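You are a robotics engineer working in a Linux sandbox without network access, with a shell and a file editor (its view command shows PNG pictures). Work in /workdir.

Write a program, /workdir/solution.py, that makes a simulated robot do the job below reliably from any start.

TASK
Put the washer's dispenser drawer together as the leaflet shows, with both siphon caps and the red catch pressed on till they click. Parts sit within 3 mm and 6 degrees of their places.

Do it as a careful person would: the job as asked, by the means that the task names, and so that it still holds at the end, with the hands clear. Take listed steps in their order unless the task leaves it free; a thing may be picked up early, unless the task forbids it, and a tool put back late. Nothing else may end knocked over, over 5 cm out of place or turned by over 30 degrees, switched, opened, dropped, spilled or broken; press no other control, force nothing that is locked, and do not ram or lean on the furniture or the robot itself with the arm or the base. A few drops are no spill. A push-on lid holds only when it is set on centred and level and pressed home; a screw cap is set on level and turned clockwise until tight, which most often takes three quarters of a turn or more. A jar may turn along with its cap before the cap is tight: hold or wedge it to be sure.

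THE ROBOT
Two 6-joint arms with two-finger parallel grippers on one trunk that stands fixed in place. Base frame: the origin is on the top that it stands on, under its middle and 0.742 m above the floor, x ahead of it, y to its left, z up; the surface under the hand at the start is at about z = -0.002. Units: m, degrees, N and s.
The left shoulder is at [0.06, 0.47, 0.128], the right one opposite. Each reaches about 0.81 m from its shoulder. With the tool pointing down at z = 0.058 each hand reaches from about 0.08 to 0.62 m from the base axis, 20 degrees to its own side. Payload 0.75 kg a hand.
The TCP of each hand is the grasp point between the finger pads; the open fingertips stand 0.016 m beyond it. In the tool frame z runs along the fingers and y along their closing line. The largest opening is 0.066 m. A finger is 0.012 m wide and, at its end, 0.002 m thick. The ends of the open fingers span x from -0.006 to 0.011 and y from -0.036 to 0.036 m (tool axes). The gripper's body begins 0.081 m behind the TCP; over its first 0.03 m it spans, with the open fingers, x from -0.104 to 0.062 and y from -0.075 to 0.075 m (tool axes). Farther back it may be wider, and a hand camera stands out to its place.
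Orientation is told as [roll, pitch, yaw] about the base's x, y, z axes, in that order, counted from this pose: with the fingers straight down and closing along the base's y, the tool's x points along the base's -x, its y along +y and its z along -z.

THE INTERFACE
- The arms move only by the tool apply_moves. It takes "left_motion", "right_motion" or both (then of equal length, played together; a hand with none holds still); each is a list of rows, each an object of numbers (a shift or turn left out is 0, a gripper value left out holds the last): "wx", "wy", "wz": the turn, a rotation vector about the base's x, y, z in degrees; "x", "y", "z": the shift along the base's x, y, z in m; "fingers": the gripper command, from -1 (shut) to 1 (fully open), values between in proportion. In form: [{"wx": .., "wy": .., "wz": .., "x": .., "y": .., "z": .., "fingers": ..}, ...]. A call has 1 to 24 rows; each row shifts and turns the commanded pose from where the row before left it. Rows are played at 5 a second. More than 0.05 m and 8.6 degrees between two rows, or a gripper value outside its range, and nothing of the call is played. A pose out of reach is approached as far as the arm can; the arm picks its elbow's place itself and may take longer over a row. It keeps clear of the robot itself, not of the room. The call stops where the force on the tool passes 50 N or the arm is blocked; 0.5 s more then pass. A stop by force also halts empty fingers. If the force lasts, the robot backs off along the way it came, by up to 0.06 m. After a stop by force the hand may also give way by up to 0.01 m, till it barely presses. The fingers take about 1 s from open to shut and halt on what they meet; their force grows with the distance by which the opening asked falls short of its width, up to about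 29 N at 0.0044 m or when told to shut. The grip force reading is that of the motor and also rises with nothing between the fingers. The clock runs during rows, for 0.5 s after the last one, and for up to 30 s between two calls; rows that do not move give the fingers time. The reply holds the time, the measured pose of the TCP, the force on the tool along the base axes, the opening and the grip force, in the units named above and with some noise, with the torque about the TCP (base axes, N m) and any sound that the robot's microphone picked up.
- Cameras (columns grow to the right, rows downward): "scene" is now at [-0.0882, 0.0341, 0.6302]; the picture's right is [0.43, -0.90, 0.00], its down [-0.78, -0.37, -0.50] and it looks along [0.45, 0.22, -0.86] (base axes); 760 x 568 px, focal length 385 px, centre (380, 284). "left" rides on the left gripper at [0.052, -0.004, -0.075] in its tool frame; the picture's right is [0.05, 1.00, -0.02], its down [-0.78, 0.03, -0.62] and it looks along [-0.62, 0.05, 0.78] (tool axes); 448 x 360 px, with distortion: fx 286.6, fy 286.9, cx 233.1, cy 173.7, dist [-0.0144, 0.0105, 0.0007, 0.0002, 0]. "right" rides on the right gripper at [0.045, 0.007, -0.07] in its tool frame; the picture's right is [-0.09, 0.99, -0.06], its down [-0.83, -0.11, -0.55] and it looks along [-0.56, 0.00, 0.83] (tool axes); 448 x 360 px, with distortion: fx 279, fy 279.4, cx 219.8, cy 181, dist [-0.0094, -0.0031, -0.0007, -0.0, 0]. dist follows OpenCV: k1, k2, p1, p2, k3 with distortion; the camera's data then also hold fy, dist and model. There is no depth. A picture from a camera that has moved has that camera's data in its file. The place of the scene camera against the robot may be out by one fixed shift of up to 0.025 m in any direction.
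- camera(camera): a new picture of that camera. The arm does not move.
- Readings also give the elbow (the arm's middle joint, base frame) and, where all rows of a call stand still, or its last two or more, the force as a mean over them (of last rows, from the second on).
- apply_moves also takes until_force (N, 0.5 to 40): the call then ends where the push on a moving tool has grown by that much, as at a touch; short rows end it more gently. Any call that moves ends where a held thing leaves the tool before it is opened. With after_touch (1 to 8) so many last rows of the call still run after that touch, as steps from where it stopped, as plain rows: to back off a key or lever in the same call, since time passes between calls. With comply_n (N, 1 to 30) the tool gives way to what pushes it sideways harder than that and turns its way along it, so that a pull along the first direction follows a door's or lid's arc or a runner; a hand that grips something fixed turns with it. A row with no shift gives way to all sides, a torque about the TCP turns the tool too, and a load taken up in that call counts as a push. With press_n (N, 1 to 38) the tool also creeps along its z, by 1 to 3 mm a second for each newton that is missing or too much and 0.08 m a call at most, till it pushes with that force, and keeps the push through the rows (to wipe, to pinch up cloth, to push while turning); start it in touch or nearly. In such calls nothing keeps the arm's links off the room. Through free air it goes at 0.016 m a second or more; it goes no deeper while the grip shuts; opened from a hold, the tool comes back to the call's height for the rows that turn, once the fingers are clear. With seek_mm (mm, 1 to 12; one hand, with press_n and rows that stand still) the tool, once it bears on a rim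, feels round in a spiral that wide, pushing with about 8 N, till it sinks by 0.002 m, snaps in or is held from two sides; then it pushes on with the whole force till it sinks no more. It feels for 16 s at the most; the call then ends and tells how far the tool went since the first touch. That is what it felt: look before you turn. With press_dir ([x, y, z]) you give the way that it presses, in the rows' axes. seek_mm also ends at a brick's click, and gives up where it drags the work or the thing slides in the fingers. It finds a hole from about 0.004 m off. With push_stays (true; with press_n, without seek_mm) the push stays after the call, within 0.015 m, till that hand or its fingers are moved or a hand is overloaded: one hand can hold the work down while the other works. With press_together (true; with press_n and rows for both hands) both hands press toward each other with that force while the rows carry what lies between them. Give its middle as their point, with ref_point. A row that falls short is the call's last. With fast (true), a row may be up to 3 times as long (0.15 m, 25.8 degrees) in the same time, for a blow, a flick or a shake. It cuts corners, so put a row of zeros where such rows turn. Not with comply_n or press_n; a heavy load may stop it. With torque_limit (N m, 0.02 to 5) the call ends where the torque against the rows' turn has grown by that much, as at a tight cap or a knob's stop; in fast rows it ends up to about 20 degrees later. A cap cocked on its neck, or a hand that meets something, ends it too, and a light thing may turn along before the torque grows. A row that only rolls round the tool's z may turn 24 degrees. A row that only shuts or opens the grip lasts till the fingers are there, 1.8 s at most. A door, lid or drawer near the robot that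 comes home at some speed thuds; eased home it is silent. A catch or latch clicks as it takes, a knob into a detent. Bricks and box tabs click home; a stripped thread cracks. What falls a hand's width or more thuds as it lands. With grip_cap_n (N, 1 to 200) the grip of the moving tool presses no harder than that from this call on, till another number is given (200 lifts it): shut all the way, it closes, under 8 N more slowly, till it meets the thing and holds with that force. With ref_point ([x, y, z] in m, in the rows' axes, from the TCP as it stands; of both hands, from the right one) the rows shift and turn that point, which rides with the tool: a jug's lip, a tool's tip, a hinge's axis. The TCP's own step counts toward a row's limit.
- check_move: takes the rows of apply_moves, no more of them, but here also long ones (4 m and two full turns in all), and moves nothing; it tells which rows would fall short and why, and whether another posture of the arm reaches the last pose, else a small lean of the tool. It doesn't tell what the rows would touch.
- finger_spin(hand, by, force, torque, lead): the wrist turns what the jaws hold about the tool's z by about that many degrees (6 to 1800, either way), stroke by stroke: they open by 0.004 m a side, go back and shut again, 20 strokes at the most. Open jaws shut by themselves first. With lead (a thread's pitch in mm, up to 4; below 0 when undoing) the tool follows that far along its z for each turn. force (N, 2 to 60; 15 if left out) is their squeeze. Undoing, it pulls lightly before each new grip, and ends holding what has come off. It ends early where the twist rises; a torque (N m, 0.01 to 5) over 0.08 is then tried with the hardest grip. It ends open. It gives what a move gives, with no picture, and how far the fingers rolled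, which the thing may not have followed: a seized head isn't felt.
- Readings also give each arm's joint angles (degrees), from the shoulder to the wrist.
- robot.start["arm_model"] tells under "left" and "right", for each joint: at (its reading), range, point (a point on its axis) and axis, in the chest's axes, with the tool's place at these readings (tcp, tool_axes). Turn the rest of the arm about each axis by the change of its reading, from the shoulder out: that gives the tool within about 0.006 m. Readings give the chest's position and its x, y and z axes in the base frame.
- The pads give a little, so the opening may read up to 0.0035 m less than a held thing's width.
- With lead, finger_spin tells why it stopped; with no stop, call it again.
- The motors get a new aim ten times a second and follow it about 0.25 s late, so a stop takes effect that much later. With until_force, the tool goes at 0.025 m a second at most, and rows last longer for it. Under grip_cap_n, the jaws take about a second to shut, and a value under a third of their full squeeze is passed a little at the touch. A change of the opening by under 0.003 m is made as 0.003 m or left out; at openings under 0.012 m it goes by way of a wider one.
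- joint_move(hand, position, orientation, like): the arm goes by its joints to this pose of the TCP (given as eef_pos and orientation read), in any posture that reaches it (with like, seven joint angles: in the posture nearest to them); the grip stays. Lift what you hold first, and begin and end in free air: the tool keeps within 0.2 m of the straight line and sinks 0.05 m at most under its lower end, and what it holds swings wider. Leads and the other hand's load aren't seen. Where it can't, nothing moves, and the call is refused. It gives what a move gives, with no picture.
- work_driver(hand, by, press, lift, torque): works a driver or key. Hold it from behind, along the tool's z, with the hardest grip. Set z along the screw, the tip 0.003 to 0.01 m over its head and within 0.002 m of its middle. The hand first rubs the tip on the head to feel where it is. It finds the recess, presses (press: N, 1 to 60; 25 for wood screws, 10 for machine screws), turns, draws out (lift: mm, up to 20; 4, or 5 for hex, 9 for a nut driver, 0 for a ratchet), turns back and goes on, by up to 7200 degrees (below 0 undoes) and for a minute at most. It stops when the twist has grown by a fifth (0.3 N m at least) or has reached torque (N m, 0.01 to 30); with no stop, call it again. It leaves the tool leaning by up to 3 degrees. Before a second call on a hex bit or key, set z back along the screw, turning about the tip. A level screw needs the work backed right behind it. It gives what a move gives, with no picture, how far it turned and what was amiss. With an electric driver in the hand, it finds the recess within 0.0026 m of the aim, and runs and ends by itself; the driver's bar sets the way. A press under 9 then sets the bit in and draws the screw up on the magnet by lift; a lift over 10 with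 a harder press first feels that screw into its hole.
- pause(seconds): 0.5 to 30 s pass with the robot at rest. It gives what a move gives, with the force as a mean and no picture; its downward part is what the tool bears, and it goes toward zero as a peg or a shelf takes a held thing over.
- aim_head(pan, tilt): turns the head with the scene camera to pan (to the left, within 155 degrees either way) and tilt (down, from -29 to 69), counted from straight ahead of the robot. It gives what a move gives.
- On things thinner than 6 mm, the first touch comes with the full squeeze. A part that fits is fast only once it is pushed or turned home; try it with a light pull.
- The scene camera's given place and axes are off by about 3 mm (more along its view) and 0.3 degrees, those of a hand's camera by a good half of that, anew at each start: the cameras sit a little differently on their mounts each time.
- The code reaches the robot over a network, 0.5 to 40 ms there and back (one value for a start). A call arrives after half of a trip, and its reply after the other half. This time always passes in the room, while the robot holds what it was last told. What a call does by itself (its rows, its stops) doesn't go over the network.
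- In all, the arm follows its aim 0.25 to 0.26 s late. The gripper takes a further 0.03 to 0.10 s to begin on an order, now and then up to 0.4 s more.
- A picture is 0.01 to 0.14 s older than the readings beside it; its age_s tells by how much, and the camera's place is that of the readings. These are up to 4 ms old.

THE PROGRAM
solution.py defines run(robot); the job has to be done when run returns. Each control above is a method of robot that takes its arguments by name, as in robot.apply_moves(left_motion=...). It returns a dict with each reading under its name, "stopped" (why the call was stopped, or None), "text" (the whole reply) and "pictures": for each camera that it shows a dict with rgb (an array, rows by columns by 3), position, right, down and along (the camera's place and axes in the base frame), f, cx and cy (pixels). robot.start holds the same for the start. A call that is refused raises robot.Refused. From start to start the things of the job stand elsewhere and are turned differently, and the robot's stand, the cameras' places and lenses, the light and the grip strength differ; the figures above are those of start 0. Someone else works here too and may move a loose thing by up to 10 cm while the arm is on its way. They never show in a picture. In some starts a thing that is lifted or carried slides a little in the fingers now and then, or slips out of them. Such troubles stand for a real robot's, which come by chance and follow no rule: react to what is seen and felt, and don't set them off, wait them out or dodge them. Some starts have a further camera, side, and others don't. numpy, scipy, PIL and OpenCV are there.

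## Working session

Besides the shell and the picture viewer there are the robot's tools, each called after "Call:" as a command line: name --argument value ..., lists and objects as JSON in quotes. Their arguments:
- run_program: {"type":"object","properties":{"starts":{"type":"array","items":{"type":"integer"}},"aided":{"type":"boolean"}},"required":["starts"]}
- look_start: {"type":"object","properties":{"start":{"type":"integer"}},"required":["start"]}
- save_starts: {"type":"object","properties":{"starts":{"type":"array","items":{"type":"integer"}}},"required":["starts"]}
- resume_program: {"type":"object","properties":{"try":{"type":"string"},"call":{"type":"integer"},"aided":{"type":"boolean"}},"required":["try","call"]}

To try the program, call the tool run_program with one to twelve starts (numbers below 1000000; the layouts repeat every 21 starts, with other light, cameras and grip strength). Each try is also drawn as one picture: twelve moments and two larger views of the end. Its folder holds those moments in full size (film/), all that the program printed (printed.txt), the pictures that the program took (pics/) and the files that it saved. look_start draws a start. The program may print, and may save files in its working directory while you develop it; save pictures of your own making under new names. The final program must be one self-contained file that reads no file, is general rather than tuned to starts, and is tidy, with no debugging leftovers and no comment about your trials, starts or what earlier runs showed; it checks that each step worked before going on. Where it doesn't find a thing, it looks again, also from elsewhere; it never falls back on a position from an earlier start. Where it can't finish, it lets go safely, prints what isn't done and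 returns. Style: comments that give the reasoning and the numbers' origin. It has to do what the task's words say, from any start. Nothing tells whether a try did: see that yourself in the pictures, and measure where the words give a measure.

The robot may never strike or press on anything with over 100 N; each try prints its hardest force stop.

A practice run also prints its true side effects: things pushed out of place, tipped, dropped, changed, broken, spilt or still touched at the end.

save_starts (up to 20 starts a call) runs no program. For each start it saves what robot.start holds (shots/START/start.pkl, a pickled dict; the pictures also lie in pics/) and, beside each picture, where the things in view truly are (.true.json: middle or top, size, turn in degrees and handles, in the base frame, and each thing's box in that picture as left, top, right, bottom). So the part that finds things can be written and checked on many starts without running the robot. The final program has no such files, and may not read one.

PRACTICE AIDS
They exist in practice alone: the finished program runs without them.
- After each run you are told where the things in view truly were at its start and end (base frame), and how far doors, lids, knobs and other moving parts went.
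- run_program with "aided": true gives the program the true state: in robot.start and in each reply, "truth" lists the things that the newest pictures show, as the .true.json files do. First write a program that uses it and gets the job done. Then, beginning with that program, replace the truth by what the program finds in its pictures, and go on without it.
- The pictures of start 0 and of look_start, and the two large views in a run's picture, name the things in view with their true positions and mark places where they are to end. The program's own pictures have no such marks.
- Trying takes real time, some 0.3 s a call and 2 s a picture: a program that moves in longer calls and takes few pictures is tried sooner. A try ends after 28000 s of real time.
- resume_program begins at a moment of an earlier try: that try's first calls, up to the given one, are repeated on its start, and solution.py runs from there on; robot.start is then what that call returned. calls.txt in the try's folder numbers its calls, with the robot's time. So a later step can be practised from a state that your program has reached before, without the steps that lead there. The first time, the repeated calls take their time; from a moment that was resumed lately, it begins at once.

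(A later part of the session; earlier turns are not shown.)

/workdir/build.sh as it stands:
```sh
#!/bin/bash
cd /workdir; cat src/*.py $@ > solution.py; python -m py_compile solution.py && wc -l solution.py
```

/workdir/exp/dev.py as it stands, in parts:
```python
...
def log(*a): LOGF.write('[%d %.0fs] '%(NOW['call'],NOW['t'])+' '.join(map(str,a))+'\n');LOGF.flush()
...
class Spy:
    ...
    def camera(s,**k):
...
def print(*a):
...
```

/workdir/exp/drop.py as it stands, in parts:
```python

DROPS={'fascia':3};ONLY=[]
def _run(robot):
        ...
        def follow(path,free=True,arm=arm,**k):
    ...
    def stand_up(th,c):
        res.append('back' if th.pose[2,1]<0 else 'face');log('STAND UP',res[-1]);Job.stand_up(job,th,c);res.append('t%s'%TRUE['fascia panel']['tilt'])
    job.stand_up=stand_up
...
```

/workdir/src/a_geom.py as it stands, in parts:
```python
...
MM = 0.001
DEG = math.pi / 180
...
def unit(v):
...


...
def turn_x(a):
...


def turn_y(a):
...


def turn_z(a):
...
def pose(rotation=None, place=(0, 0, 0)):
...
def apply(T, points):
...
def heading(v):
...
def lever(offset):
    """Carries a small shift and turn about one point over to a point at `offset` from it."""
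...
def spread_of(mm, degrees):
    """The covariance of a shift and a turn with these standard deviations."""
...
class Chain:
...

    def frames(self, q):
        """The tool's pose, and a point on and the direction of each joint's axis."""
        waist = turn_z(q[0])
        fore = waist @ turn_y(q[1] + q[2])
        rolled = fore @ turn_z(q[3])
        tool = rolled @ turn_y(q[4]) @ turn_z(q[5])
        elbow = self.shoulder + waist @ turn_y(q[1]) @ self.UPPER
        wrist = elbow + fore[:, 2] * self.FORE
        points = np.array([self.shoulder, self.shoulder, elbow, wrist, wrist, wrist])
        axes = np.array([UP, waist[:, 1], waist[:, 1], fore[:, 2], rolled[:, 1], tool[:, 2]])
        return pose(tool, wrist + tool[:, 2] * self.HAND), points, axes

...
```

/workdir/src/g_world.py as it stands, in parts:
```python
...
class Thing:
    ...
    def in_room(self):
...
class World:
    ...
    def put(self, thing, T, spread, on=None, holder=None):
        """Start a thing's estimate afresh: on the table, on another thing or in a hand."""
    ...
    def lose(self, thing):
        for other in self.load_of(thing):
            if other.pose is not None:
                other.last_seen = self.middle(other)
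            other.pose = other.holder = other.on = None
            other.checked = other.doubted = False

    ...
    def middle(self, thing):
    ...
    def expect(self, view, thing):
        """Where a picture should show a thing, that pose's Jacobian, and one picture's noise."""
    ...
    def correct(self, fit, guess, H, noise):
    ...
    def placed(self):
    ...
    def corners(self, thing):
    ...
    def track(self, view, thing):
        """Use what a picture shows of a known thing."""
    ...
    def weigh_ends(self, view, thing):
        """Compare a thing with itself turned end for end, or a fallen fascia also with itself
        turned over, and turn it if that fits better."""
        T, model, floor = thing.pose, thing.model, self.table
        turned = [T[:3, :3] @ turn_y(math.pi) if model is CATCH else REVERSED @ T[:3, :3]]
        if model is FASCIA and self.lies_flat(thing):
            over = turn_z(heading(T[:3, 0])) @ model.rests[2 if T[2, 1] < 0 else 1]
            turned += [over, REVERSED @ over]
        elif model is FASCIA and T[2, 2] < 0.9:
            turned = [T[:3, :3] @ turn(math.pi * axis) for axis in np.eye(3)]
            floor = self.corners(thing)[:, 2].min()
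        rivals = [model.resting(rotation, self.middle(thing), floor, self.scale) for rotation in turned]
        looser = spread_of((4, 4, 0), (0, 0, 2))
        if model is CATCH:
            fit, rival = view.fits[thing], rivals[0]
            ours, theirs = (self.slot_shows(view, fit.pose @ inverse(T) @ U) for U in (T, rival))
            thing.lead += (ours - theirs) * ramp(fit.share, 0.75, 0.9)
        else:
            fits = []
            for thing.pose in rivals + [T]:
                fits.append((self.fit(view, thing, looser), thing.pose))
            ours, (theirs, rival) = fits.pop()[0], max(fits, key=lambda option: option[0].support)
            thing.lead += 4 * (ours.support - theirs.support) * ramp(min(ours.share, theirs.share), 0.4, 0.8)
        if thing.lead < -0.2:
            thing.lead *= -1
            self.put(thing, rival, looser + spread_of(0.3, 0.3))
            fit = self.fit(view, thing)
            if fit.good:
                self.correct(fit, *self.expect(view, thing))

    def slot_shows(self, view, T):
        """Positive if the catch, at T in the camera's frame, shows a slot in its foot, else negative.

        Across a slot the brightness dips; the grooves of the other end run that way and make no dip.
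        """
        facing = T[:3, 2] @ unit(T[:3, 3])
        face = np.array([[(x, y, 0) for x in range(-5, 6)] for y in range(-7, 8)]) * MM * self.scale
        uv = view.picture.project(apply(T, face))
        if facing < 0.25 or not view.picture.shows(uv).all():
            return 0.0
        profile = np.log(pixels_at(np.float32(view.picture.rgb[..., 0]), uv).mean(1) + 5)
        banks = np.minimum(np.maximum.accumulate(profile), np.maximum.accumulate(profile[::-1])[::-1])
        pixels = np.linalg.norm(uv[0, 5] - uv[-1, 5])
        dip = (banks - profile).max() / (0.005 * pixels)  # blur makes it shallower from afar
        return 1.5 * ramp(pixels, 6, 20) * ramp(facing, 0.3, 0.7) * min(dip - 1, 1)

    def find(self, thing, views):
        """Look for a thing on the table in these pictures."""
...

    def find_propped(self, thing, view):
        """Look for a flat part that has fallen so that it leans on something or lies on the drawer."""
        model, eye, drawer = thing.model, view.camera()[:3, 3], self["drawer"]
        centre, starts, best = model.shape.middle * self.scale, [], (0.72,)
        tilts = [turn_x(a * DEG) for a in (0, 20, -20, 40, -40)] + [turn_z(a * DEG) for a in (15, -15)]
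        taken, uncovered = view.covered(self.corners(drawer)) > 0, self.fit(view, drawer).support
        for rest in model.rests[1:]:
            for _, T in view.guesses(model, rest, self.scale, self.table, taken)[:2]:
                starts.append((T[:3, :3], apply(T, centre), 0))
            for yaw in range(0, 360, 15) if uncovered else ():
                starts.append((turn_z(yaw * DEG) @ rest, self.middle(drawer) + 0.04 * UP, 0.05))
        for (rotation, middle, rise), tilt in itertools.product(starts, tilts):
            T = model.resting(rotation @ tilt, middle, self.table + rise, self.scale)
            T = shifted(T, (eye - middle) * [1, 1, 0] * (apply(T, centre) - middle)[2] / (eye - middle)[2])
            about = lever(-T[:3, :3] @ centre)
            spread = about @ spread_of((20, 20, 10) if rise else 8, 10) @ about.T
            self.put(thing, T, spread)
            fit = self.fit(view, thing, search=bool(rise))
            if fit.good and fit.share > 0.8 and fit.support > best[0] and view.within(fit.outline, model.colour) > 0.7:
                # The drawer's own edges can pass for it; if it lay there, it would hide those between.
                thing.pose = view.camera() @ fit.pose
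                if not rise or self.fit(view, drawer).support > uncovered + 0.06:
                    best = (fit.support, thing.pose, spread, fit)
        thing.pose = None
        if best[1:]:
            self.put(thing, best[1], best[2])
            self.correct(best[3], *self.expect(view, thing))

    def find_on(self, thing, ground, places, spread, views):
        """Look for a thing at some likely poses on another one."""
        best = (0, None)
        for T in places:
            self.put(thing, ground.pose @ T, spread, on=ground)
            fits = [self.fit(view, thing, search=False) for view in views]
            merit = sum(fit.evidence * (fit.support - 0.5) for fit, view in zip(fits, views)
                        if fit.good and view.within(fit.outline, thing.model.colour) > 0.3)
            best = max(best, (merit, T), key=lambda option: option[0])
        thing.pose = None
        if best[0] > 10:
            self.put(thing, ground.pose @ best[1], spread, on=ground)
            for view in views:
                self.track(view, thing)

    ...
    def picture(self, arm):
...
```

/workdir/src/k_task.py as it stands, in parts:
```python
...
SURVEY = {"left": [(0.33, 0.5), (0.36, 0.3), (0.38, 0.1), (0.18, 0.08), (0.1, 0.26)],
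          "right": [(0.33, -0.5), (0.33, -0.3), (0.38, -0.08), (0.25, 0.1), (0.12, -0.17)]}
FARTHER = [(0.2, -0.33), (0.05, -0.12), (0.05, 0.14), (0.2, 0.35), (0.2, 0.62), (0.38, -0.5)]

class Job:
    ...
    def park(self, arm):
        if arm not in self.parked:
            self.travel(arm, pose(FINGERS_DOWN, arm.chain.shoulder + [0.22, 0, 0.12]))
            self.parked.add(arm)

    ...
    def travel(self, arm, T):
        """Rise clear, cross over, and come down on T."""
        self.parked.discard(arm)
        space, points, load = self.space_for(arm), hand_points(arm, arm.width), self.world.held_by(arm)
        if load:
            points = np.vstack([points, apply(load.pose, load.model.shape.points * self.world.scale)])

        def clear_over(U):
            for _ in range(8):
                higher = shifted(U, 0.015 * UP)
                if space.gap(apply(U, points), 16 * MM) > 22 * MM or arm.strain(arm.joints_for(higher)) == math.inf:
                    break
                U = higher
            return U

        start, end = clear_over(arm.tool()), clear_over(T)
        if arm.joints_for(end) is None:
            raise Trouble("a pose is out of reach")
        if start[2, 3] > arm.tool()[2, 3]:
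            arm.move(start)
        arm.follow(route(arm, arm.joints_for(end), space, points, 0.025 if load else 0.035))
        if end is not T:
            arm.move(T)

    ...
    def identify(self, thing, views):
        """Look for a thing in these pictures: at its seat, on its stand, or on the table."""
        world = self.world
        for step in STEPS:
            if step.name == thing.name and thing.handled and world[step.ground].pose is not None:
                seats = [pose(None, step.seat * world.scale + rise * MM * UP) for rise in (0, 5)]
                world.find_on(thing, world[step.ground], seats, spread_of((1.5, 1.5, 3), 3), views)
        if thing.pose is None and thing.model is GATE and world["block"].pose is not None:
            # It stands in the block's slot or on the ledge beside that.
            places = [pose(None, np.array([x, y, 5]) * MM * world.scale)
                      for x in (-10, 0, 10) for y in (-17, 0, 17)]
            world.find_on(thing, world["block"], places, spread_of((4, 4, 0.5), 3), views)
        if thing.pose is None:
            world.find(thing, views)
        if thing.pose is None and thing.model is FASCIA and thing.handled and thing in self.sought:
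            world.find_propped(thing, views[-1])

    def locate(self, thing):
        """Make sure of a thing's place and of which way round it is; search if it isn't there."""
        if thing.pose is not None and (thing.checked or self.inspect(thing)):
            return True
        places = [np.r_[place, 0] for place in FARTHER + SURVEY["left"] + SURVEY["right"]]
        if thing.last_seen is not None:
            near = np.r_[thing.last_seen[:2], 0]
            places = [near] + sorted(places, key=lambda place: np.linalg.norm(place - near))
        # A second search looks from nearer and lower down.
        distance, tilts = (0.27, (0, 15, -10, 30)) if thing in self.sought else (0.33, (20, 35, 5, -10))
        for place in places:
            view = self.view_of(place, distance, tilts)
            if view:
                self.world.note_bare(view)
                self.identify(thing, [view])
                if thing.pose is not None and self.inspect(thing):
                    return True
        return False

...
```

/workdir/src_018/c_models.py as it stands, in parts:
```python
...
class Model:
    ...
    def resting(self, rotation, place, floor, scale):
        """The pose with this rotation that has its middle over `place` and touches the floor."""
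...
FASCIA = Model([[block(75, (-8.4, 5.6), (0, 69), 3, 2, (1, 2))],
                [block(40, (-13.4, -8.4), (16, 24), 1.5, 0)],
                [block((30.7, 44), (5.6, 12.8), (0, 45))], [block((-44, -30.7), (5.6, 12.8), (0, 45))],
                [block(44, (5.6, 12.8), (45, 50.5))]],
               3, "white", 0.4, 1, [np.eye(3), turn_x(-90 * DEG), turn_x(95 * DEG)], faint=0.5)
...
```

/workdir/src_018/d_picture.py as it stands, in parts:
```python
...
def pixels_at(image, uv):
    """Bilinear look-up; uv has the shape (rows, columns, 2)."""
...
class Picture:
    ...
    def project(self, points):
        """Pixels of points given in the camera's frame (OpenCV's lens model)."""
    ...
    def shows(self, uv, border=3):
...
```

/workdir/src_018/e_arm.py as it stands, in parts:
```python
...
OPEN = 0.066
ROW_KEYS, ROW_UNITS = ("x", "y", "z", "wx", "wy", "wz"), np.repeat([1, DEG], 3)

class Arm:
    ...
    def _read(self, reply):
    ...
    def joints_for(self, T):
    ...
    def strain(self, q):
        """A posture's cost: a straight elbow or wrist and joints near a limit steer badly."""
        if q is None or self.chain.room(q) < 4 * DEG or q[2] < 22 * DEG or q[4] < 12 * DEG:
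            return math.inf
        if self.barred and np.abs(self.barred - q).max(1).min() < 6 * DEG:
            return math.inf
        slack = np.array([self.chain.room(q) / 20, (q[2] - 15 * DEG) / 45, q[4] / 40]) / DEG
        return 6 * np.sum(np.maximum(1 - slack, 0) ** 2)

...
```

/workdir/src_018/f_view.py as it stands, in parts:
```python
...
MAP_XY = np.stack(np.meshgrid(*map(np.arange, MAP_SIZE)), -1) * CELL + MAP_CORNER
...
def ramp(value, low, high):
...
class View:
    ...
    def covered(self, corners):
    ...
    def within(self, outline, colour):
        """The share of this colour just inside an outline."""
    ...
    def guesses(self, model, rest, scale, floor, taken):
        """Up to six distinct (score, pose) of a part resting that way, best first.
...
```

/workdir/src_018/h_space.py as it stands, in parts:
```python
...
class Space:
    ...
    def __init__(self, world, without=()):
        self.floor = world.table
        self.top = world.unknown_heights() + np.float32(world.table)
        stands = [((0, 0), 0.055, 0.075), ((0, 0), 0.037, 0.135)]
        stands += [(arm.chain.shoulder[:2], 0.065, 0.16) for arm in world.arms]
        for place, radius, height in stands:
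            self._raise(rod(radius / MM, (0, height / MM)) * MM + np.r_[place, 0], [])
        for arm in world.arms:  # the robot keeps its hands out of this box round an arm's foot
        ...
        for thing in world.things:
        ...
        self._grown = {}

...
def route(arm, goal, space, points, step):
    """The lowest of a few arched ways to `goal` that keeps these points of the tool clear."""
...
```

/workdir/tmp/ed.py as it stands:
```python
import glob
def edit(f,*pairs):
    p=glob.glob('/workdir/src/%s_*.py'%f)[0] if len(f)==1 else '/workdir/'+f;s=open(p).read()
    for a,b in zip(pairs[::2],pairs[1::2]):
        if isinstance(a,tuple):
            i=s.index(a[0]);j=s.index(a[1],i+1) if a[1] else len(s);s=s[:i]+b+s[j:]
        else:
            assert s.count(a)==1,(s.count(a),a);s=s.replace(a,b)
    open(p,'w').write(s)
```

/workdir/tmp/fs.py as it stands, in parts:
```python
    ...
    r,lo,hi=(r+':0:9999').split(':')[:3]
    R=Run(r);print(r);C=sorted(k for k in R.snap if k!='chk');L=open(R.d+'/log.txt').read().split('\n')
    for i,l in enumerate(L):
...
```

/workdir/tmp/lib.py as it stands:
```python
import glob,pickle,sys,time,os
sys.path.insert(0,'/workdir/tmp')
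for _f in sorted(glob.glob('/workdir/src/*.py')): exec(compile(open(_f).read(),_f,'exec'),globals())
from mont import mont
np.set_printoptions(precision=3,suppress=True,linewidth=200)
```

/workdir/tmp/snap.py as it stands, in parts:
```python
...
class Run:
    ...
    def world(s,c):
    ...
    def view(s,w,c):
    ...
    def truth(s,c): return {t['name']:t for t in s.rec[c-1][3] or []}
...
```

```bash
cd /workdir/tmp && export OMP_NUM_THREADS=1 OPENBLAS_NUM_THREADS=1 && cat > e1.py <<'E'
from ed import edit
edit('g',('''            fits = []
            for thing.pose in rivals''','        if thing.lead < -0.2'),'''            trials = []
            for thing.pose in rivals + [T]:
                fit = self.fit(view, thing, looser)
                stripe = self.stripe_shows(view, fit.pose) if model is FASCIA else 0
                trials.append((4 * fit.support + stripe, fit.share, thing.pose))
            ours, share, _ = trials.pop()
            theirs, their_share, rival = max(trials, key=lambda trial: trial[0])
            thing.lead += (ours - theirs) * ramp(min(share, their_share), 0.4, 0.8)
''','''    def slot_shows(self''','''    def stripe_shows(self, view, T):
        """Positive if the fascia, at T in the camera's frame, shows the blue stripe across its
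        face, negative if it should but doesn't."""
        face = np.array([[(x, -8.4, z) for x in range(-60, 61, 4)] for z in (34, 39, 40.2, 41.4, 46)])
        uv = view.picture.project(apply(T, face * MM * self.scale))
        uv = uv[:, view.picture.shows(uv).all(0)]
        if uv.shape[1] < 8:
            return 0.0
        blueness = np.median(np.log(pixels_at(np.float32(view.picture.rgb), uv) + 5) @ [-1, 0, 1], axis=1)
        contrast = blueness[1:4].max() - blueness[::4].mean()  # 0.1 to 0.3 on the stripe
        return ramp(T[:3, 1] @ unit(T[:3, 3]), 0.25, 0.6) * np.clip(contrast / 0.04 - 1, -1, 1)

    def slot_shows(self''',
('    def find_propped(self','    def find_on(self'),'''    def find_fallen(self, thing, view):
        """A flat part may lean on something or lie on the drawer. Try random poses round the
        one that it fell from, and round the patches of its colour."""
        model, drawer, chance = thing.model, self["drawer"], np.random.default_rng(0)
        centre, starts, best = model.shape.middle * self.scale, [thing.last_seen] * 4, (0.68,)
        taken, uncovered = view.covered(self.corners(drawer)) > 0, self.fit(view, drawer).evidence
        for rest in model.rests[1:]:
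            starts += [T for _, T in view.guesses(model, rest, self.scale, self.table, taken)[:2]]
        for start in starts * 100:
            rotation = turn_z(heading(start[:3, 0]) + chance.normal(0, 10 * DEG)) \\
                @ turn_y(chance.normal(0, 8 * DEG)) @ turn_x(chance.uniform(-120, 120) * DEG)
            place = apply(start, centre) + chance.normal(0, 0.02, 3)
            T = model.resting(rotation, place, self.table + max(chance.uniform(-0.06, 0.06), 0), self.scale)
            about = lever(-rotation @ centre)
            spread = about @ spread_of((20, 20, 10), 10) @ about.T
            self.put(thing, T, spread)
            fit = self.fit(view, thing)
            if fit.good and fit.share > 0.7 and fit.support > best[0] and view.within(fit.outline, model.colour) > 0.7:
                # The drawer's own edges can pass for it, so those that it would hide count against it.
                thing.pose = view.camera() @ fit.pose
                merit = fit.support * (1 - 0.5 * max(uncovered - self.fit(view, drawer).evidence, 0) / fit.evidence)
                if merit > best[0] and self.corners(thing)[:, 2].min() > self.table - 8 * MM:
                    best = (merit, thing.pose, spread, fit)
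        thing.pose = None
        if best[1:]:
            self.put(thing, best[1], best[2])
            self.correct(best[3], *self.expect(view, thing))

''','other.last_seen = self.middle(other)','other.last_seen = other.in_room()')
edit('k','world.find_propped(','world.find_fallen(','np.r_[thing.last_seen[:2], 0]','np.r_[thing.last_seen[:2, 3], 0]',
'arm.chain.shoulder + [0.22, 0, 0.12]','arm.chain.shoulder + [0.22, 0.04 * (arm.hand == "right"), 0.12]',
'''        arm.follow(route(arm, arm.joints_for(end), space, points, 0.025 if load else 0.035))
''','''        path = route(arm, arm.joints_for(end), space, points, 0.025 if load else 0.035)
        try:
            arm.follow(path)
        except Trouble as trouble:
            if "left the tool" not in str(trouble):  # something unseen is there
                arm.barred += [arm.q, path[-1], arm.joints_for(T)]
            raise
''','"right": [(0.33, -0.5), (0.33, -0.3),','"right": [(0.35, -0.42), (0.3, -0.28),',', (0.38, -0.5)]',', (0.42, -0.4)]')
edit('e','''        if self.barred and np.abs''','''        if self.chain.elbow(q)[1] < RIGHT_LIMIT + 0.06:
            return math.inf
        if self.barred and np.abs''','''ROW_KEYS, ROW''','''RIGHT_LIMIT = -0.59  # the table ends just beyond the right arm's foot, and a wall stands there
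ROW_KEYS, ROW''')
edit('a','''    def frames(self, q):''','''    def elbow(self, q):
        return self.shoulder + turn_z(q[0]) @ turn_y(q[1]) @ self.UPPER

    def frames(self, q):''','elbow = self.shoulder + waist @ turn_y(q[1]) @ self.UPPER','elbow = self.elbow(q)')
edit('h','''        stands = [((0, 0)''','''        self.top[MAP_XY[..., 1] < RIGHT_LIMIT] = 1
        stands = [((0, 0)''')
E
python e1.py; cat > t3.py <<'E'
from snap import *
for a in sys.argv[1:]:
    r,c0,n=a.split(':');R=Run(r);o=[];C=sorted(k for k in R.snap if k!='chk')
    cd=max(int(m) for m in re.findall(r'\[(\d+) \S+ DROP',open(R.d+'/log.txt').read()) if int(m)<int(c0));w=R.world(max(c for c in C if c<cd));h=w['fascia'].holder;h._read(R.rec[cd-1][2]);last=w['fascia'].in_room()
    for c in [k for k in C if k>=int(c0) and 'fascia panel' in R.truth(k)][:int(n)]:
        w=R.world(c);th=w['fascia'];w.lose(th);th.last_seen=last;v=R.view(w,c);t=R.truth(c)['fascia panel']
        for x in w.placed(): w.track(v,x)
        def d(): return '-' if th.pose is None else '%s tilt %.0f y%.1f h%.0f s%.2f'%(np.round((w.middle(th)-t['centre'])/MM),math.acos(th.pose[2,2])/DEG,th.pose[2,1],heading(th.pose[:3,0])/DEG,w.fit(v,th).support)
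        w.find(th,[v]);a=d();t0=time.time();th.pose is None and w.find_fallen(th,v);b=d()
        print(r,c,t['tilt'],t['yaw'],'|',a,'|',b if a!=b else 'same','%.0fs'%(time.time()-t0))
E
python t3.py 19_15:151:5 21_12:492:3 19_2:57:2 & python t3.py 21_7:458:3 21_7:496:3 21_17:495:2 21_17:532:3 > o2; wait; cat o2
```

```text
19_15 151 73 55.0 | - | [ 0.  1. -0.] tilt 71 y0.9 h55 s0.79 30s
19_15 153 73 55.0 | - | [ 1.  1. -1.] tilt 74 y1.0 h55 s0.85 27s
19_15 155 73 55.0 | - | [ 1.  0. -5.] tilt 77 y1.0 h55 s0.74 28s
19_15 157 73 55.0 | - | same 21s
19_15 159 73 55.0 | - | [-6. -1. 27.] tilt 35 y-0.6 h-126 s0.77 26s
21_12 492 91 -97.0 | - | [-4. -3. -1.] tilt 91 y1.0 h-98 s0.74 27s
21_12 494 91 -97.0 | - | [-3. -2. -5.] tilt 89 y-1.0 h-98 s0.72 27s
21_12 496 91 -97.0 | - | [310. -85.  64.] tilt 46 y-0.6 h93 s0.70 23s
19_2 57 96 -174.0 | - | same 25s
19_2 59 96 -174.0 | - | [-4.  3.  1.] tilt 98 y1.0 h-174 s0.68 26s
21_7 458 0 -58.0 | - | [ 5. -4. -6.] tilt 1 y-0.0 h-59 s0.77 28s
21_7 460 0 -58.0 | - | [ 3. -2.  0.] tilt 1 y0.0 h-59 s0.93 28s
21_7 462 0 -58.0 | - | [ 3. -3. -1.] tilt 1 y0.0 h-59 s0.81 16s
21_7 498 0 -58.0 | - | [ 3. -2. -0.] tilt 0 y0.0 h-59 s0.91 16s
21_7 500 0 -58.0 | - | [ 3. -2.  0.] tilt 0 y0.0 h-59 s0.92 25s
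21_7 502 0 -58.0 | - | [ 3. -2.  0.] tilt 0 y0.0 h-59 s0.90 24s
21_17 495 46 89.0 | - | same 24s
21_17 497 46 89.0 | - | same 26s
21_17 534 46 89.0 | - | same 24s
21_17 536 46 89.0 | - | same 27s
21_17 538 46 89.0 | - | same 10s
```

```bash
cd /workdir; sed -i "s/DROPS={'fascia':3}/DROPS={'fascia':2}/" exp/drop.py; ./build.sh exp/dev.py exp/drop.py
```

```text
2376 solution.py
```

Call:
run_program --starts '[18,19,20,14,0,34,30,22]' --aided true

```text
start 18: the program ran to its end; ended at 597 s after 523 calls; force stops 0; side effects: none; picture: runs/022_start18/film.png
truly, at the start (base frame, m): dispenser drawer middle [0.416, 0.211, 0.024], turned -12.0 degrees; softener insert middle [0.203, 0.023, 0.019], turned 156.0 degrees; bleach insert middle [0.361, 0.359, 0.019], turned -52.0 degrees; liquid gate middle [0.466, 0.048, 0.028], turned 57.0 degrees; fascia panel middle [0.115, 0.007, 0.03], turned -62.0 degrees; softener siphon cap middle [0.269, 0.146, 0.007], turned 80.0 degrees; bleach siphon cap middle [0.245, 0.324, 0.007], turned -11.0 degrees; release catch middle [0.425, -0.124, 0.006], turned -144.0 degrees; slotted block middle [0.466, 0.048, 0.007], turned -123.0 degrees; dispenser drawer leaflet middle [0.658, 0.191, 0.138], turned -91.0 degrees; descaler sachets box middle [0.651, 0.664, 0.083], turned -41.0 degrees
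truly, at the end (base frame, m): dispenser drawer middle [0.417, 0.21, 0.024], turned -13.0 degrees; softener insert middle [0.439, 0.164, 0.023], turned -13.0 degrees; bleach insert middle [0.454, 0.231, 0.023], turned -103.0 degrees; liquid gate middle [0.395, 0.238, 0.026], turned 167.0 degrees; fascia panel middle [0.396, 0.117, 0.033], turned -13.0 degrees; softener siphon cap middle [0.439, 0.164, 0.034], turned 77.0 degrees; bleach siphon cap middle [0.454, 0.231, 0.034], turned 62.0 degrees; release catch middle [0.464, 0.273, 0.036], turned -12.0 degrees; slotted block middle [0.466, 0.049, 0.007], turned -123.0 degrees; dispenser drawer leaflet middle [0.658, 0.191, 0.138], turned -91.0 degrees
TA dropped
['D']
snaps 3 thuds 0
VERDICT ok

start 19: the program ran to its end; ended at 703 s after 592 calls; force stops 0; side effects: none; picture: runs/022_start19/film.png
truly, at the start (base frame, m): dispenser drawer middle [0.202, -0.062, 0.021], turned 173.0 degrees; softener insert middle [0.198, 0.267, 0.016], turned -45.0 degrees; bleach insert middle [0.139, 0.158, 0.016], turned 139.0 degrees; liquid gate middle [0.369, -0.036, 0.024], turned -98.0 degrees; fascia panel middle [0.485, -0.02, 0.027], turned 70.0 degrees; softener siphon cap middle [0.39, 0.33, 0.004], turned -96.0 degrees; bleach siphon cap middle [0.307, 0.203, 0.004], turned 134.0 degrees; release catch middle [0.206, 0.078, 0.002], turned 174.0 degrees; slotted block middle [0.369, -0.036, 0.003], turned -99.0 degrees; dispenser drawer leaflet middle [0.66, -0.056, 0.13], turned -99.0 degrees
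truly, at the end (base frame, m): dispenser drawer middle [0.203, -0.067, 0.021], turned 173.0 degrees; softener insert middle [0.175, -0.024, 0.02], turned 173.0 degrees; bleach insert middle [0.167, -0.093, 0.02], turned 173.0 degrees; liquid gate middle [0.228, -0.093, 0.023], turned -7.0 degrees; fascia panel middle [0.214, 0.029, 0.03], turned 173.0 degrees; softener siphon cap middle [0.175, -0.024, 0.031], turned 23.0 degrees; bleach siphon cap middle [0.167, -0.093, 0.031], turned 53.0 degrees; release catch middle [0.162, -0.136, 0.033], turned -8.0 degrees; slotted block middle [0.369, -0.036, 0.003], turned -99.0 degrees; dispenser drawer leaflet middle [0.66, -0.056, 0.13], turned -99.0 degrees
TA dropped
['D']
snaps 3 thuds 0
VERDICT ok

start 20: the program ran to its end; ended at 647 s after 533 calls; force stops 0; side effects: none; picture: runs/022_start20/film.png
truly, at the start (base frame, m): dispenser drawer middle [0.226, 0.1, 0.022], turned 107.0 degrees; softener insert middle [0.462, 0.161, 0.017], turned 86.0 degrees; bleach insert middle [0.445, 0.285, 0.017], turned 129.0 degrees; liquid gate middle [0.351, -0.054, 0.026], turned 76.0 degrees; fascia panel middle [0.183, -0.11, 0.029], turned 3.0 degrees; softener siphon cap middle [0.332, 0.317, 0.003], turned 175.0 degrees; bleach siphon cap middle [0.42, 0.093, 0.003], turned 12.0 degrees; release catch middle [0.284, 0.235, 0.002], turned -39.0 degrees; slotted block middle [0.351, -0.054, 0.003], turned -104.0 degrees; dispenser drawer leaflet middle [0.638, 0.127, 0.13], turned -87.0 degrees; descaler sachets box middle [0.62, 0.718, 0.071], turned -96.0 degrees
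truly, at the end (base frame, m): dispenser drawer middle [0.225, 0.098, 0.022], turned 107.0 degrees; softener insert middle [0.258, 0.146, 0.021], turned 107.0 degrees; bleach insert middle [0.184, 0.123, 0.021], turned -163.0 degrees; liquid gate middle [0.211, 0.061, 0.024], turned -72.0 degrees; fascia panel middle [0.183, -0.11, 0.029], turned 3.0 degrees; softener siphon cap middle [0.332, 0.317, 0.003], turned 175.0 degrees; bleach siphon cap middle [0.42, 0.093, 0.003], turned 12.0 degrees; release catch middle [0.137, 0.109, 0.036], turned -73.0 degrees; slotted block middle [0.351, -0.054, 0.003], turned -104.0 degrees; dispenser drawer leaflet middle [0.638, 0.127, 0.13], turned -87.0 degrees
TA the bleach cap isn't where it was
TA the bleach cap isn't where it was
12 tries weren't enough
[]
snaps 1 thuds 0
VERDICT ['bleach siphon cap(-98.3 -217.7 -31.3)0 tilt 86', 'softener siphon cap(141.7 -121.8 -31.3)0 tilt 86', 'fascia panel(-186.6 208.5 -3.4)-104 tilt 0']

start 14: the program ran to its end; ended at 1061 s after 778 calls; force stops 0; side effects: none; picture: runs/022_start14/film.png
truly, at the start (base frame, m): dispenser drawer middle [0.375, 0.205, 0.022], turned -174.0 degrees; softener insert middle [0.262, 0.417, 0.017], turned 101.0 degrees; bleach insert middle [0.083, 0.255, 0.017], turned 67.0 degrees; liquid gate middle [0.299, -0.071, 0.026], turned 122.0 degrees; fascia panel middle [0.204, -0.26, 0.029], turned 104.0 degrees; softener siphon cap middle [0.161, -0.04, 0.004], turned 3.0 degrees; bleach siphon cap middle [0.423, -0.127, 0.004], turned -154.0 degrees; release catch middle [0.301, 0.043, 0.002], turned -10.0 degrees; slotted block middle [0.299, -0.071, 0.003], turned -58.0 degrees; dispenser drawer leaflet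 middle [0.653, 0.104, 0.119], turned -87.0 degrees; descaler sachets box middle [0.556, 0.578, 0.069], turned -98.0 degrees
truly, at the end (base frame, m): dispenser drawer middle [0.383, 0.204, 0.022], turned -175.0 degrees; softener insert middle [0.343, 0.244, 0.021], turned -175.0 degrees; bleach insert middle [0.352, 0.169, 0.021], turned -175.0 degrees; liquid gate middle [0.415, 0.182, 0.024], turned 5.0 degrees; fascia panel middle [0.476, 0.27, 0.03], turned -161.0 degrees; softener siphon cap middle [0.343, 0.244, 0.034], turned -174.0 degrees; bleach siphon cap middle [0.352, 0.169, 0.034], turned -177.0 degrees; release catch middle [0.355, 0.122, 0.036], turned -175.0 degrees; descaler sachets box middle [0.556, 0.578, 0.069], turned -98.0 degrees
TA dropped
TA the fascia hasn't been found yet
the fascia can't be found
['D']
snaps 3 thuds 0
VERDICT ['fascia panel(-98.4 47.1 -2.1)14 tilt 90']

start 0: the program ran to its end; ended at 1224 s after 985 calls; force stops 0; side effects: none; picture: runs/022_start0/film.png
truly, at the start (base frame, m): dispenser drawer middle [0.152, 0.225, 0.026], turned 25.0 degrees; softener insert middle [0.35, 0.165, 0.021], turned -172.0 degrees; bleach insert middle [0.355, 0.329, 0.021], turned 147.0 degrees; liquid gate middle [0.249, -0.031, 0.031], turned 117.0 degrees; fascia panel middle [0.299, -0.131, 0.033], turned -179.0 degrees; softener siphon cap middle [0.297, 0.489, 0.009], turned -176.0 degrees; bleach siphon cap middle [0.208, 0.5, 0.009], turned 54.0 degrees; release catch middle [0.158, -0.06, 0.007], turned -137.0 degrees; descaler sachets box middle [0.55, 0.7, 0.06], turned 159.0 degrees; dispenser drawer leaflet middle [0.542, 0.132, 0.125], turned -95.0 degrees
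truly, at the end (base frame, m): dispenser drawer middle [0.154, 0.223, 0.026], turned 25.0 degrees; softener insert middle [0.202, 0.198, 0.025], turned 25.0 degrees; bleach insert middle [0.172, 0.264, 0.025], turned -155.0 degrees; liquid gate middle [0.118, 0.232, 0.028], turned -155.0 degrees; fascia panel middle [0.196, 0.131, 0.036], turned 25.0 degrees; softener siphon cap middle [0.202, 0.198, 0.038], turned 23.0 degrees; bleach siphon cap middle [0.172, 0.264, 0.038], turned -127.0 degrees; release catch middle [0.153, 0.306, 0.04], turned -155.0 degrees; slotted block middle [0.261, -0.03, 0.008], turned -56.0 degrees; dispenser drawer leaflet middle [0.542, 0.132, 0.125], turned -95.0 degrees
TA stopped in row 7 (left hand): the held thing left the tool
TA a pose is out of reach
TA the fascia isn't where it was
TA the fascia isn't where it was
TA dropped
TA the fascia hasn't been found yet
TA the fascia isn't where it was
TA dropped
['face', 'face', 'face', 'face', 't2', 'D', 'D', 'face', 't0']
snaps 3 thuds 0
VERDICT ok

start 34: the program ran to its end; ended at 763 s after 658 calls; force stops 0; side effects: none; picture: runs/022_start34/film.png
truly, at the start (base frame, m): dispenser drawer middle [0.138, 0.118, 0.022], turned -164.0 degrees; softener insert middle [0.285, -0.009, 0.016], turned 173.0 degrees; bleach insert middle [0.262, 0.411, 0.016], turned -161.0 degrees; liquid gate middle [0.22, 0.314, 0.026], turned -28.0 degrees; fascia panel middle [0.372, -0.027, 0.028], turned 84.0 degrees; softener siphon cap middle [0.27, 0.143, 0.004], turned -70.0 degrees; bleach siphon cap middle [0.198, 0.425, 0.004], turned -88.0 degrees; release catch middle [0.135, -0.022, 0.002], turned 166.0 degrees; slotted block middle [0.22, 0.314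, 0.003], turned 152.0 degrees; dispenser drawer leaflet middle [0.52, 0.182, 0.118], turned -93.0 degrees; descaler sachets box middle [0.429, 0.726, 0.077], turned -91.0 degrees
truly, at the end (base frame, m): dispenser drawer middle [0.138, 0.12, 0.022], turned -164.0 degrees; softener insert middle [0.093, 0.151, 0.021], turned 16.0 degrees; bleach insert middle [0.114, 0.079, 0.021], turned 16.0 degrees; liquid gate middle [0.173, 0.104, 0.024], turned 16.0 degrees; fascia panel middle [0.11, 0.218, 0.031], turned -164.0 degrees; softener siphon cap middle [0.093, 0.151, 0.033], turned -166.0 degrees; bleach siphon cap middle [0.114, 0.079, 0.033], turned -90.0 degrees; release catch middle [0.126, 0.036, 0.035], turned -164.0 degrees; slotted block middle [0.22, 0.314, 0.003], turned 152.0 degrees; dispenser drawer leaflet middle [0.52, 0.182, 0.118], turned -93.0 degrees
TA dropped
TA dropped
['D', 'D']
snaps 3 thuds 1
VERDICT ok

start 30: the program ran to its end; ended at 1174 s after 839 calls; force stops 0; side effects: none; picture: runs/022_start30/film.png
truly, at the start (base frame, m): dispenser drawer middle [0.193, 0.163, 0.02], turned -29.0 degrees; softener insert middle [0.267, 0.457, 0.015], turned -49.0 degrees; bleach insert middle [0.414, 0.322, 0.015], turned 130.0 degrees; liquid gate middle [0.397, 0.002, 0.023], turned 86.0 degrees; fascia panel middle [0.253, -0.058, 0.026], turned 125.0 degrees; softener siphon cap middle [0.15, 0.334, 0.003], turned 82.0 degrees; bleach siphon cap middle [0.404, 0.16, 0.003], turned 159.0 degrees; release catch middle [0.392, 0.234, 0.001], turned 49.0 degrees; dispenser drawer leaflet middle [0.602, 0.319, 0.124], turned -79.0 degrees; slotted block middle [0.397, 0.002, 0.002], turned -94.0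 degrees
truly, at the end (base frame, m): dispenser drawer middle [0.191, 0.162, 0.02], turned -29.0 degrees; softener insert middle [0.2, 0.11, 0.019], turned 151.0 degrees; bleach insert middle [0.234, 0.171, 0.019], turned 61.0 degrees; liquid gate middle [0.178, 0.196, 0.022], turned 150.0 degrees; fascia panel middle [0.317, -0.055, 0.026], turned 107.0 degrees; softener siphon cap middle [0.2, 0.11, 0.03], turned -14.0 degrees; bleach siphon cap middle [0.234, 0.171, 0.03], turned -14.0 degrees; release catch middle [0.256, 0.21, 0.032], turned -29.0 degrees; dispenser drawer leaflet middle [0.602, 0.319, 0.124], turned -79.0 degrees; descaler sachets box middle [0.558, 0.776, 0.06], turned -82.0 degrees
TA dropped
TA dropped
TA the fascia hasn't been found yet
the fascia can't be found
['D', 'face', 't0', 'D']
snaps 3 thuds 0
VERDICT ['fascia panel(215.4 -31.7 -3.4)136 tilt 0']

start 22: the program ran to its end; ended at 1964 s after 1620 calls; force stops 0; side effects: none; picture: runs/022_start22/film.png
truly, at the start (base frame, m): dispenser drawer middle [0.267, 0.098, 0.021], turned 64.0 degrees; softener insert middle [0.438, 0.11, 0.017], turned -50.0 degrees; bleach insert middle [0.372, 0.321, 0.017], turned 44.0 degrees; liquid gate middle [0.22, -0.083, 0.025], turned 77.0 degrees; fascia panel middle [0.212, -0.337, 0.027], turned 89.0 degrees; softener siphon cap middle [0.235, 0.269, 0.005], turned 105.0 degrees; bleach siphon cap middle [0.42, 0.218, 0.005], turned 77.0 degrees; release catch middle [0.357, -0.051, 0.004], turned 117.0 degrees; slotted block middle [0.22, -0.083, 0.005], turned -103.0 degrees; dispenser drawer leaflet middle [0.625, -0.009, 0.122], turned -83.0 degrees; descaler sachets box middle [0.607, 0.558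, 0.079], turned -118.0 degrees
truly, at the end (base frame, m): dispenser drawer middle [0.271, 0.093, 0.021], turned 63.0 degrees; softener insert middle [0.32, 0.103, 0.02], turned -117.0 degrees; bleach insert middle [0.26, 0.133, 0.02], turned -27.0 degrees; liquid gate middle [0.24, 0.08, 0.023], turned -117.0 degrees; fascia panel middle [0.131, -0.018, 0.027], turned 32.0 degrees; softener siphon cap middle [0.32, 0.103, 0.032], turned 62.0 degrees; bleach siphon cap middle [0.26, 0.133, 0.032], turned 63.0 degrees; release catch middle [0.222, 0.153, 0.033], turned 63.0 degrees; slotted block middle [0.221, -0.083, 0.005], turned -103.0 degrees
TA the catch lies otherwise than planned
TA the fascia isn't where it was
TA the fascia isn't where it was
TA the grip on the fascia missed
TA the grip on the fascia missed
26 tries weren't enough
[]
snaps 3 thuds 0
VERDICT ['fascia panel(-162.5 167.3 -3.0)-31 tilt 0']
```

```bash
cd /workdir && ls && wc -l src/* && cat build.sh && cat exp/dev.py && cat exp/drop.py && ls runs | tail -20
```

```text
__pycache__
build.sh
exp
pics
runs
shots
solution.py
src
src_018
start0
tmp
   185 src/a_geom.py
   121 src/b_shape.py
   111 src/c_models.py
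   204 src/d_picture.py
   185 src/e_arm.py
   112 src/f_view.py
   387 src/g_world.py
   131 src/h_space.py
   276 src/i_plan.py
    84 src/j_place.py
   465 src/k_task.py
  2261 total
#!/bin/bash
cd /workdir; cat src/*.py $@ > solution.py; python -m py_compile solution.py && wc -l solution.py

import pickle,time,traceback
LOGF=None;NOW=dict(call=0,t=0,truth=None);REC=[];CHK=[];TRUE={}
def log(*a): LOGF.write('[%d %.0fs] '%(NOW['call'],NOW['t'])+' '.join(map(str,a))+'\n');LOGF.flush()
def r1(v,k=1e3): return '('+' '.join('%.1f'%(x*k) for x in np.ravel(v))+')'
def short(n): return {'softener insert':'sI','bleach insert':'bI','softener cap':'sC','bleach cap':'bC'}.get(n,n)
class Spy:
    def __init__(s,r): s.r=r;s.start=r.start;s.Refused=r.Refused
    def apply_moves(s,**k):
        NOW['call']+=1;r=s.r.apply_moves(**k);NOW['t']=r['t'];h=[x[:-7] for x in k if x.endswith('_motion')][0]
        REC.append(('move',k,{a:b for a,b in r.items() if a!='pictures'}))
        extra=[l for l in r['text'].split('\n') if l and not l.startswith(('t:','left_','right_','chest','head ','left joints','right joints'))]
        if r['stopped'] or extra: log('  TEXT',r['stopped'],extra)
        return r
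    def check_move(s,**k):
        r=s.r.check_move(**k);CHK.append(r['text'])
        if 'short' in r['text']: log('  CHECK',r['text'][:130])
        return r
    def camera(s,**k):
        NOW['call']+=1;r=s.r.camera(**k);NOW['truth']=r.get('truth');TRUE.update({t['name']:t for t in r.get('truth') or []});d=dict(r['pictures'][k['camera']]);d['rgb']=cv2.imencode('.png',d['rgb'])[1]
        REC.append(('camera',k,d,r.get('truth')));return r
def wrap(cls,name,before=None,after=None):
    f=getattr(cls,name)
    def g(*a,**k):
        if before: before(*a,**k)
        r=f(*a,**k)
        if after: after(r,*a,**k)
        return r
    setattr(cls,name,g)
def overlay(w,v,name):
    z=2;im=cv2.resize(v.picture.rgb[:,:,::-1],None,fx=z,fy=z,interpolation=cv2.INTER_CUBIC)
    for th in w.things:
        if th.pose is None: continue
        G=w.expect(v,th)[0];o=Outline(v.picture,th.model,w.scale,G,w.in_front(v,th,G))
        for q in o.uv: cv2.circle(im,tuple((((q+.5)*z-.5)*16).round().astype(int).tolist()),16,(255,0,255) if th in v.fits else (0,255,255),-1,cv2.LINE_AA,4)
    cv2.imwrite(name,im)
def after_look(v,w,arm,**k):
    v.call=NOW['call'];log('  look',arm.hand[0],' '.join('%s %.2f/%d/%.0f'%(short(t.name),f.support,f.evidence,f.surprise) for t,f in v.fits.items()),'MISSED %s'%[t.name for t in v.missed] if v.missed else '')
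    if w.placed(): overlay(w,v,'v%03d.jpg'%NOW['call'])
SNAP={}
def before_look(w,arm,**k):
    SNAP[NOW['call']+1]=dict(hand=arm.hand,arms=[(a.errors.copy(),a.q.copy(),a.width) for a in w.arms],scale=w.scale,table=w.table,cov=w.cov.copy(),things=[(t.pose,t.holder and t.holder.hand,t.on and t.on.name,t.lead) for t in w.things])
wrap(World,'look',before_look,after_look)
wrap(World,'lose',lambda w,t:t.pose is not None and log('  lose',t.name))
CTX={}
def after_play(r,a,rows,**k):
    c=CTX.get('f')
    if c:
        try: log('    ',c(a),'F',r1(a.force,1),'w %.1f'%(a.width*1e3))
        except Exception: pass
wrap(Arm,'_play',after=after_play)
def rel(A,B):
    D=inverse(B)@A;return r1(D[:3,3])+r1(turn_vector(D[:3,:3]),1/DEG)
def b_pick(j,th,c):
    arm,g,tw=c[:3]
    log('PICK',th.name,arm.hand,'lean %.0f'%(math.atan2(g.rotation[2,0],-g.rotation[2,2])/DEG),'at',r1(j.world.middle(th)),'lead %.1f'%th.lead,'s %.3f table %.1f'%(j.world.scale,j.world.table*1e3),'expect w %.1f'%(g.width*j.world.scale*1e3))
    CTX['f']=lambda a:'in hand '+rel(inverse(th.pose),g.tool(j.world.scale)) if th.holder else rel(a.tool(),th.pose@tw@g.tool(j.world.scale));CTX['g']=g
def b_lower(d,w,th,seat,mouth):
    log('LOWER',th.name,'to',r1(seat()[:3,3]),'mouth %.1f'%(mouth*1e3));CTX['f']=lambda a:rel(a.tool()@th.pose,seat())+' hand'+rel(inverse(th.pose),CTX['g'].tool(w.scale))
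def b_press(j,st,*a):
    log('PRESS',st.name);th=j.world[st.name];CTX['f']=lambda a:r1(apply(inverse(j.seat_of(st))@a.tool(),[.0045,0,.0165])-[0,0,th.model.shape.high[2]*j.world.scale])
def b_adv(j,st):
    CTX['f']=None;th=j.world[st.name]
    log('STEP',st.name,rel(th.pose,j.seat_of(st)) if th.pose is not None and th.on is j.world[st.ground] else '')
wrap(Job,'grasp',b_pick);wrap(Descent,'__init__',b_lower);wrap(Descent,'sink',lambda d,**k:log('sink'),lambda r,d,**k:log('SUNK',r,r1(d.miss())));wrap(Job,'press',b_press);wrap(Job,'advance',b_adv)
wrap(Job,'release',lambda *a:CTX.update(f=None));wrap(Job,'inspect',lambda j,t:log('INSPECT',t.name,'%.1f'%t.lead))
wrap(Job,'post_onlooker',after=lambda r,j,h:log('ONLOOKER',r and r1(apply(inverse(j.world.held_by(h).in_room())@r.tool(),r.mount()[:3,3]))))
wrap(Trouble,'__init__',lambda s,m:log('TROUBLE',m))
wrap(Job,'identify',after=lambda r,j,t,v:log('found',t.name,None if t.pose is None else r1(j.world.middle(t))+' up %.2f lead %.1f n %d'%(t.pose[2,2],t.lead,sum(t in x.fits for x in v))))
def verdict(robot):
    for c in('left','right','scene'): TRUE.update({t['name']:t for t in robot.camera(camera=c).get('truth') or []})
    if 'dispenser drawer' not in TRUE: return
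    D=TRUE['dispenser drawer'];s=sum(D['size'])/.371;o=[];C=lambda t:np.array(t.get('centre',t.get('middle')))
    for n,p,f in(('liquid gate',(-28.5,23.5,2),180),('release catch',(34,75.5,14),180),('bleach insert',(34,30.5,-1),90),('softener insert',(34,-41.5,-1),180),('bleach siphon cap',(34,30.5,11.5),1),('softener siphon cap',(34,-41.5,11.5),1),('fascia panel',(0,-100.2,9.7),360)):
        t=TRUE.get(n)
        if not t: o.append(n+' ?');continue
        e=(C(t)-C(D))@turn_z(D['yaw']*DEG)/MM-np.array(p)*s;a=wrapped(t['yaw']-D['yaw'],f);log('END',n,r1(e,1),'%.0f'%a,t.get('tilt'))
        if np.linalg.norm(e)>2.6 or abs(a)>4 or (t.get('tilt') or 0)>4: o.append(n+r1(e,1)+'%.0f tilt %s'%(a,t.get('tilt')))
    print('VERDICT',len(o) if len(o)>3 else o or 'ok')
_run=run
def run(robot):
    global LOGF
    LOGF=open('log.txt','w');NOW.update(call=0,t=0);REC.clear();CHK.clear();TRUE.clear();SNAP.clear();t=time.process_time()
    try: _run(Spy(robot))
    except Exception: print(traceback.format_exc()[-700:]);log(traceback.format_exc())
    print('snaps',sum('snap' in e[2]['text'] for e in REC if e[0]=='move'),'thuds',sum('thud' in e[2]['text'] for e in REC if e[0]=='move'))
    if 'truth' in robot.start: verdict(robot)
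    log('END cpu %.0f'%(time.process_time()-t));SNAP['chk']=CHK;pickle.dump((robot.start,REC,SNAP),open('rec.pkl','wb'))
import builtins
SAID=[]
def print(*a):
    s=' '.join(map(str,a)).replace('Trying again:','TA').replace('; the commanded pose is now the measured one','')
    if SAID[-2:]!=[s,s]: builtins.print(s)
    SAID.append(s)

DROPS={'fascia':2};ONLY=[]
def _run(robot):
    job=Job(robot);w=job.world;left=dict(DROPS);rng=np.random.default_rng(int(abs(robot.start['left_eef_pos'][0])*1e4+abs(robot.start['right_eef_pos'][2])*1e7));res=[]
    for arm in w.arms:
        def follow(path,free=True,arm=arm,**k):
            th=w.held_by(arm)
            if th and len(path)>5 and left.get(th.name,0)>0 and not k and not job.carry.is_stop:
                left[th.name]-=1;n=int(rng.integers(1,len(path)+1));Arm.follow(arm,path[:n],False);log('DROP',th.name,r1(w.middle(th)));res.append('D')
                arm.fingers(arm.width+.008);arm.fingers(0);raise Trouble('dropped')
            Arm.follow(arm,path,free,**k)
        arm.follow=follow
    def stand_up(th,c):
        res.append('back' if th.pose[2,1]<0 else 'face');log('STAND UP',res[-1]);Job.stand_up(job,th,c);res.append('t%s'%TRUE['fascia panel']['tilt'])
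    job.stand_up=stand_up
    job.survey()
    try:
        for step in STEPS:
            if step.name in ONLY or not ONLY: persist(functools.partial(job.advance,step),12+7*left.get(step.name,0));job.done.append(step)
    except Impossible as e: print(e)
    print(res)
019_start2
019_start6
020_start15
020_start2
020_start6
020_start9
021_start11
021_start12
021_start16
021_start17
021_start7
021_start8
022_start0
022_start14
022_start18
022_start19
022_start20
022_start22
022_start30
022_start34
```

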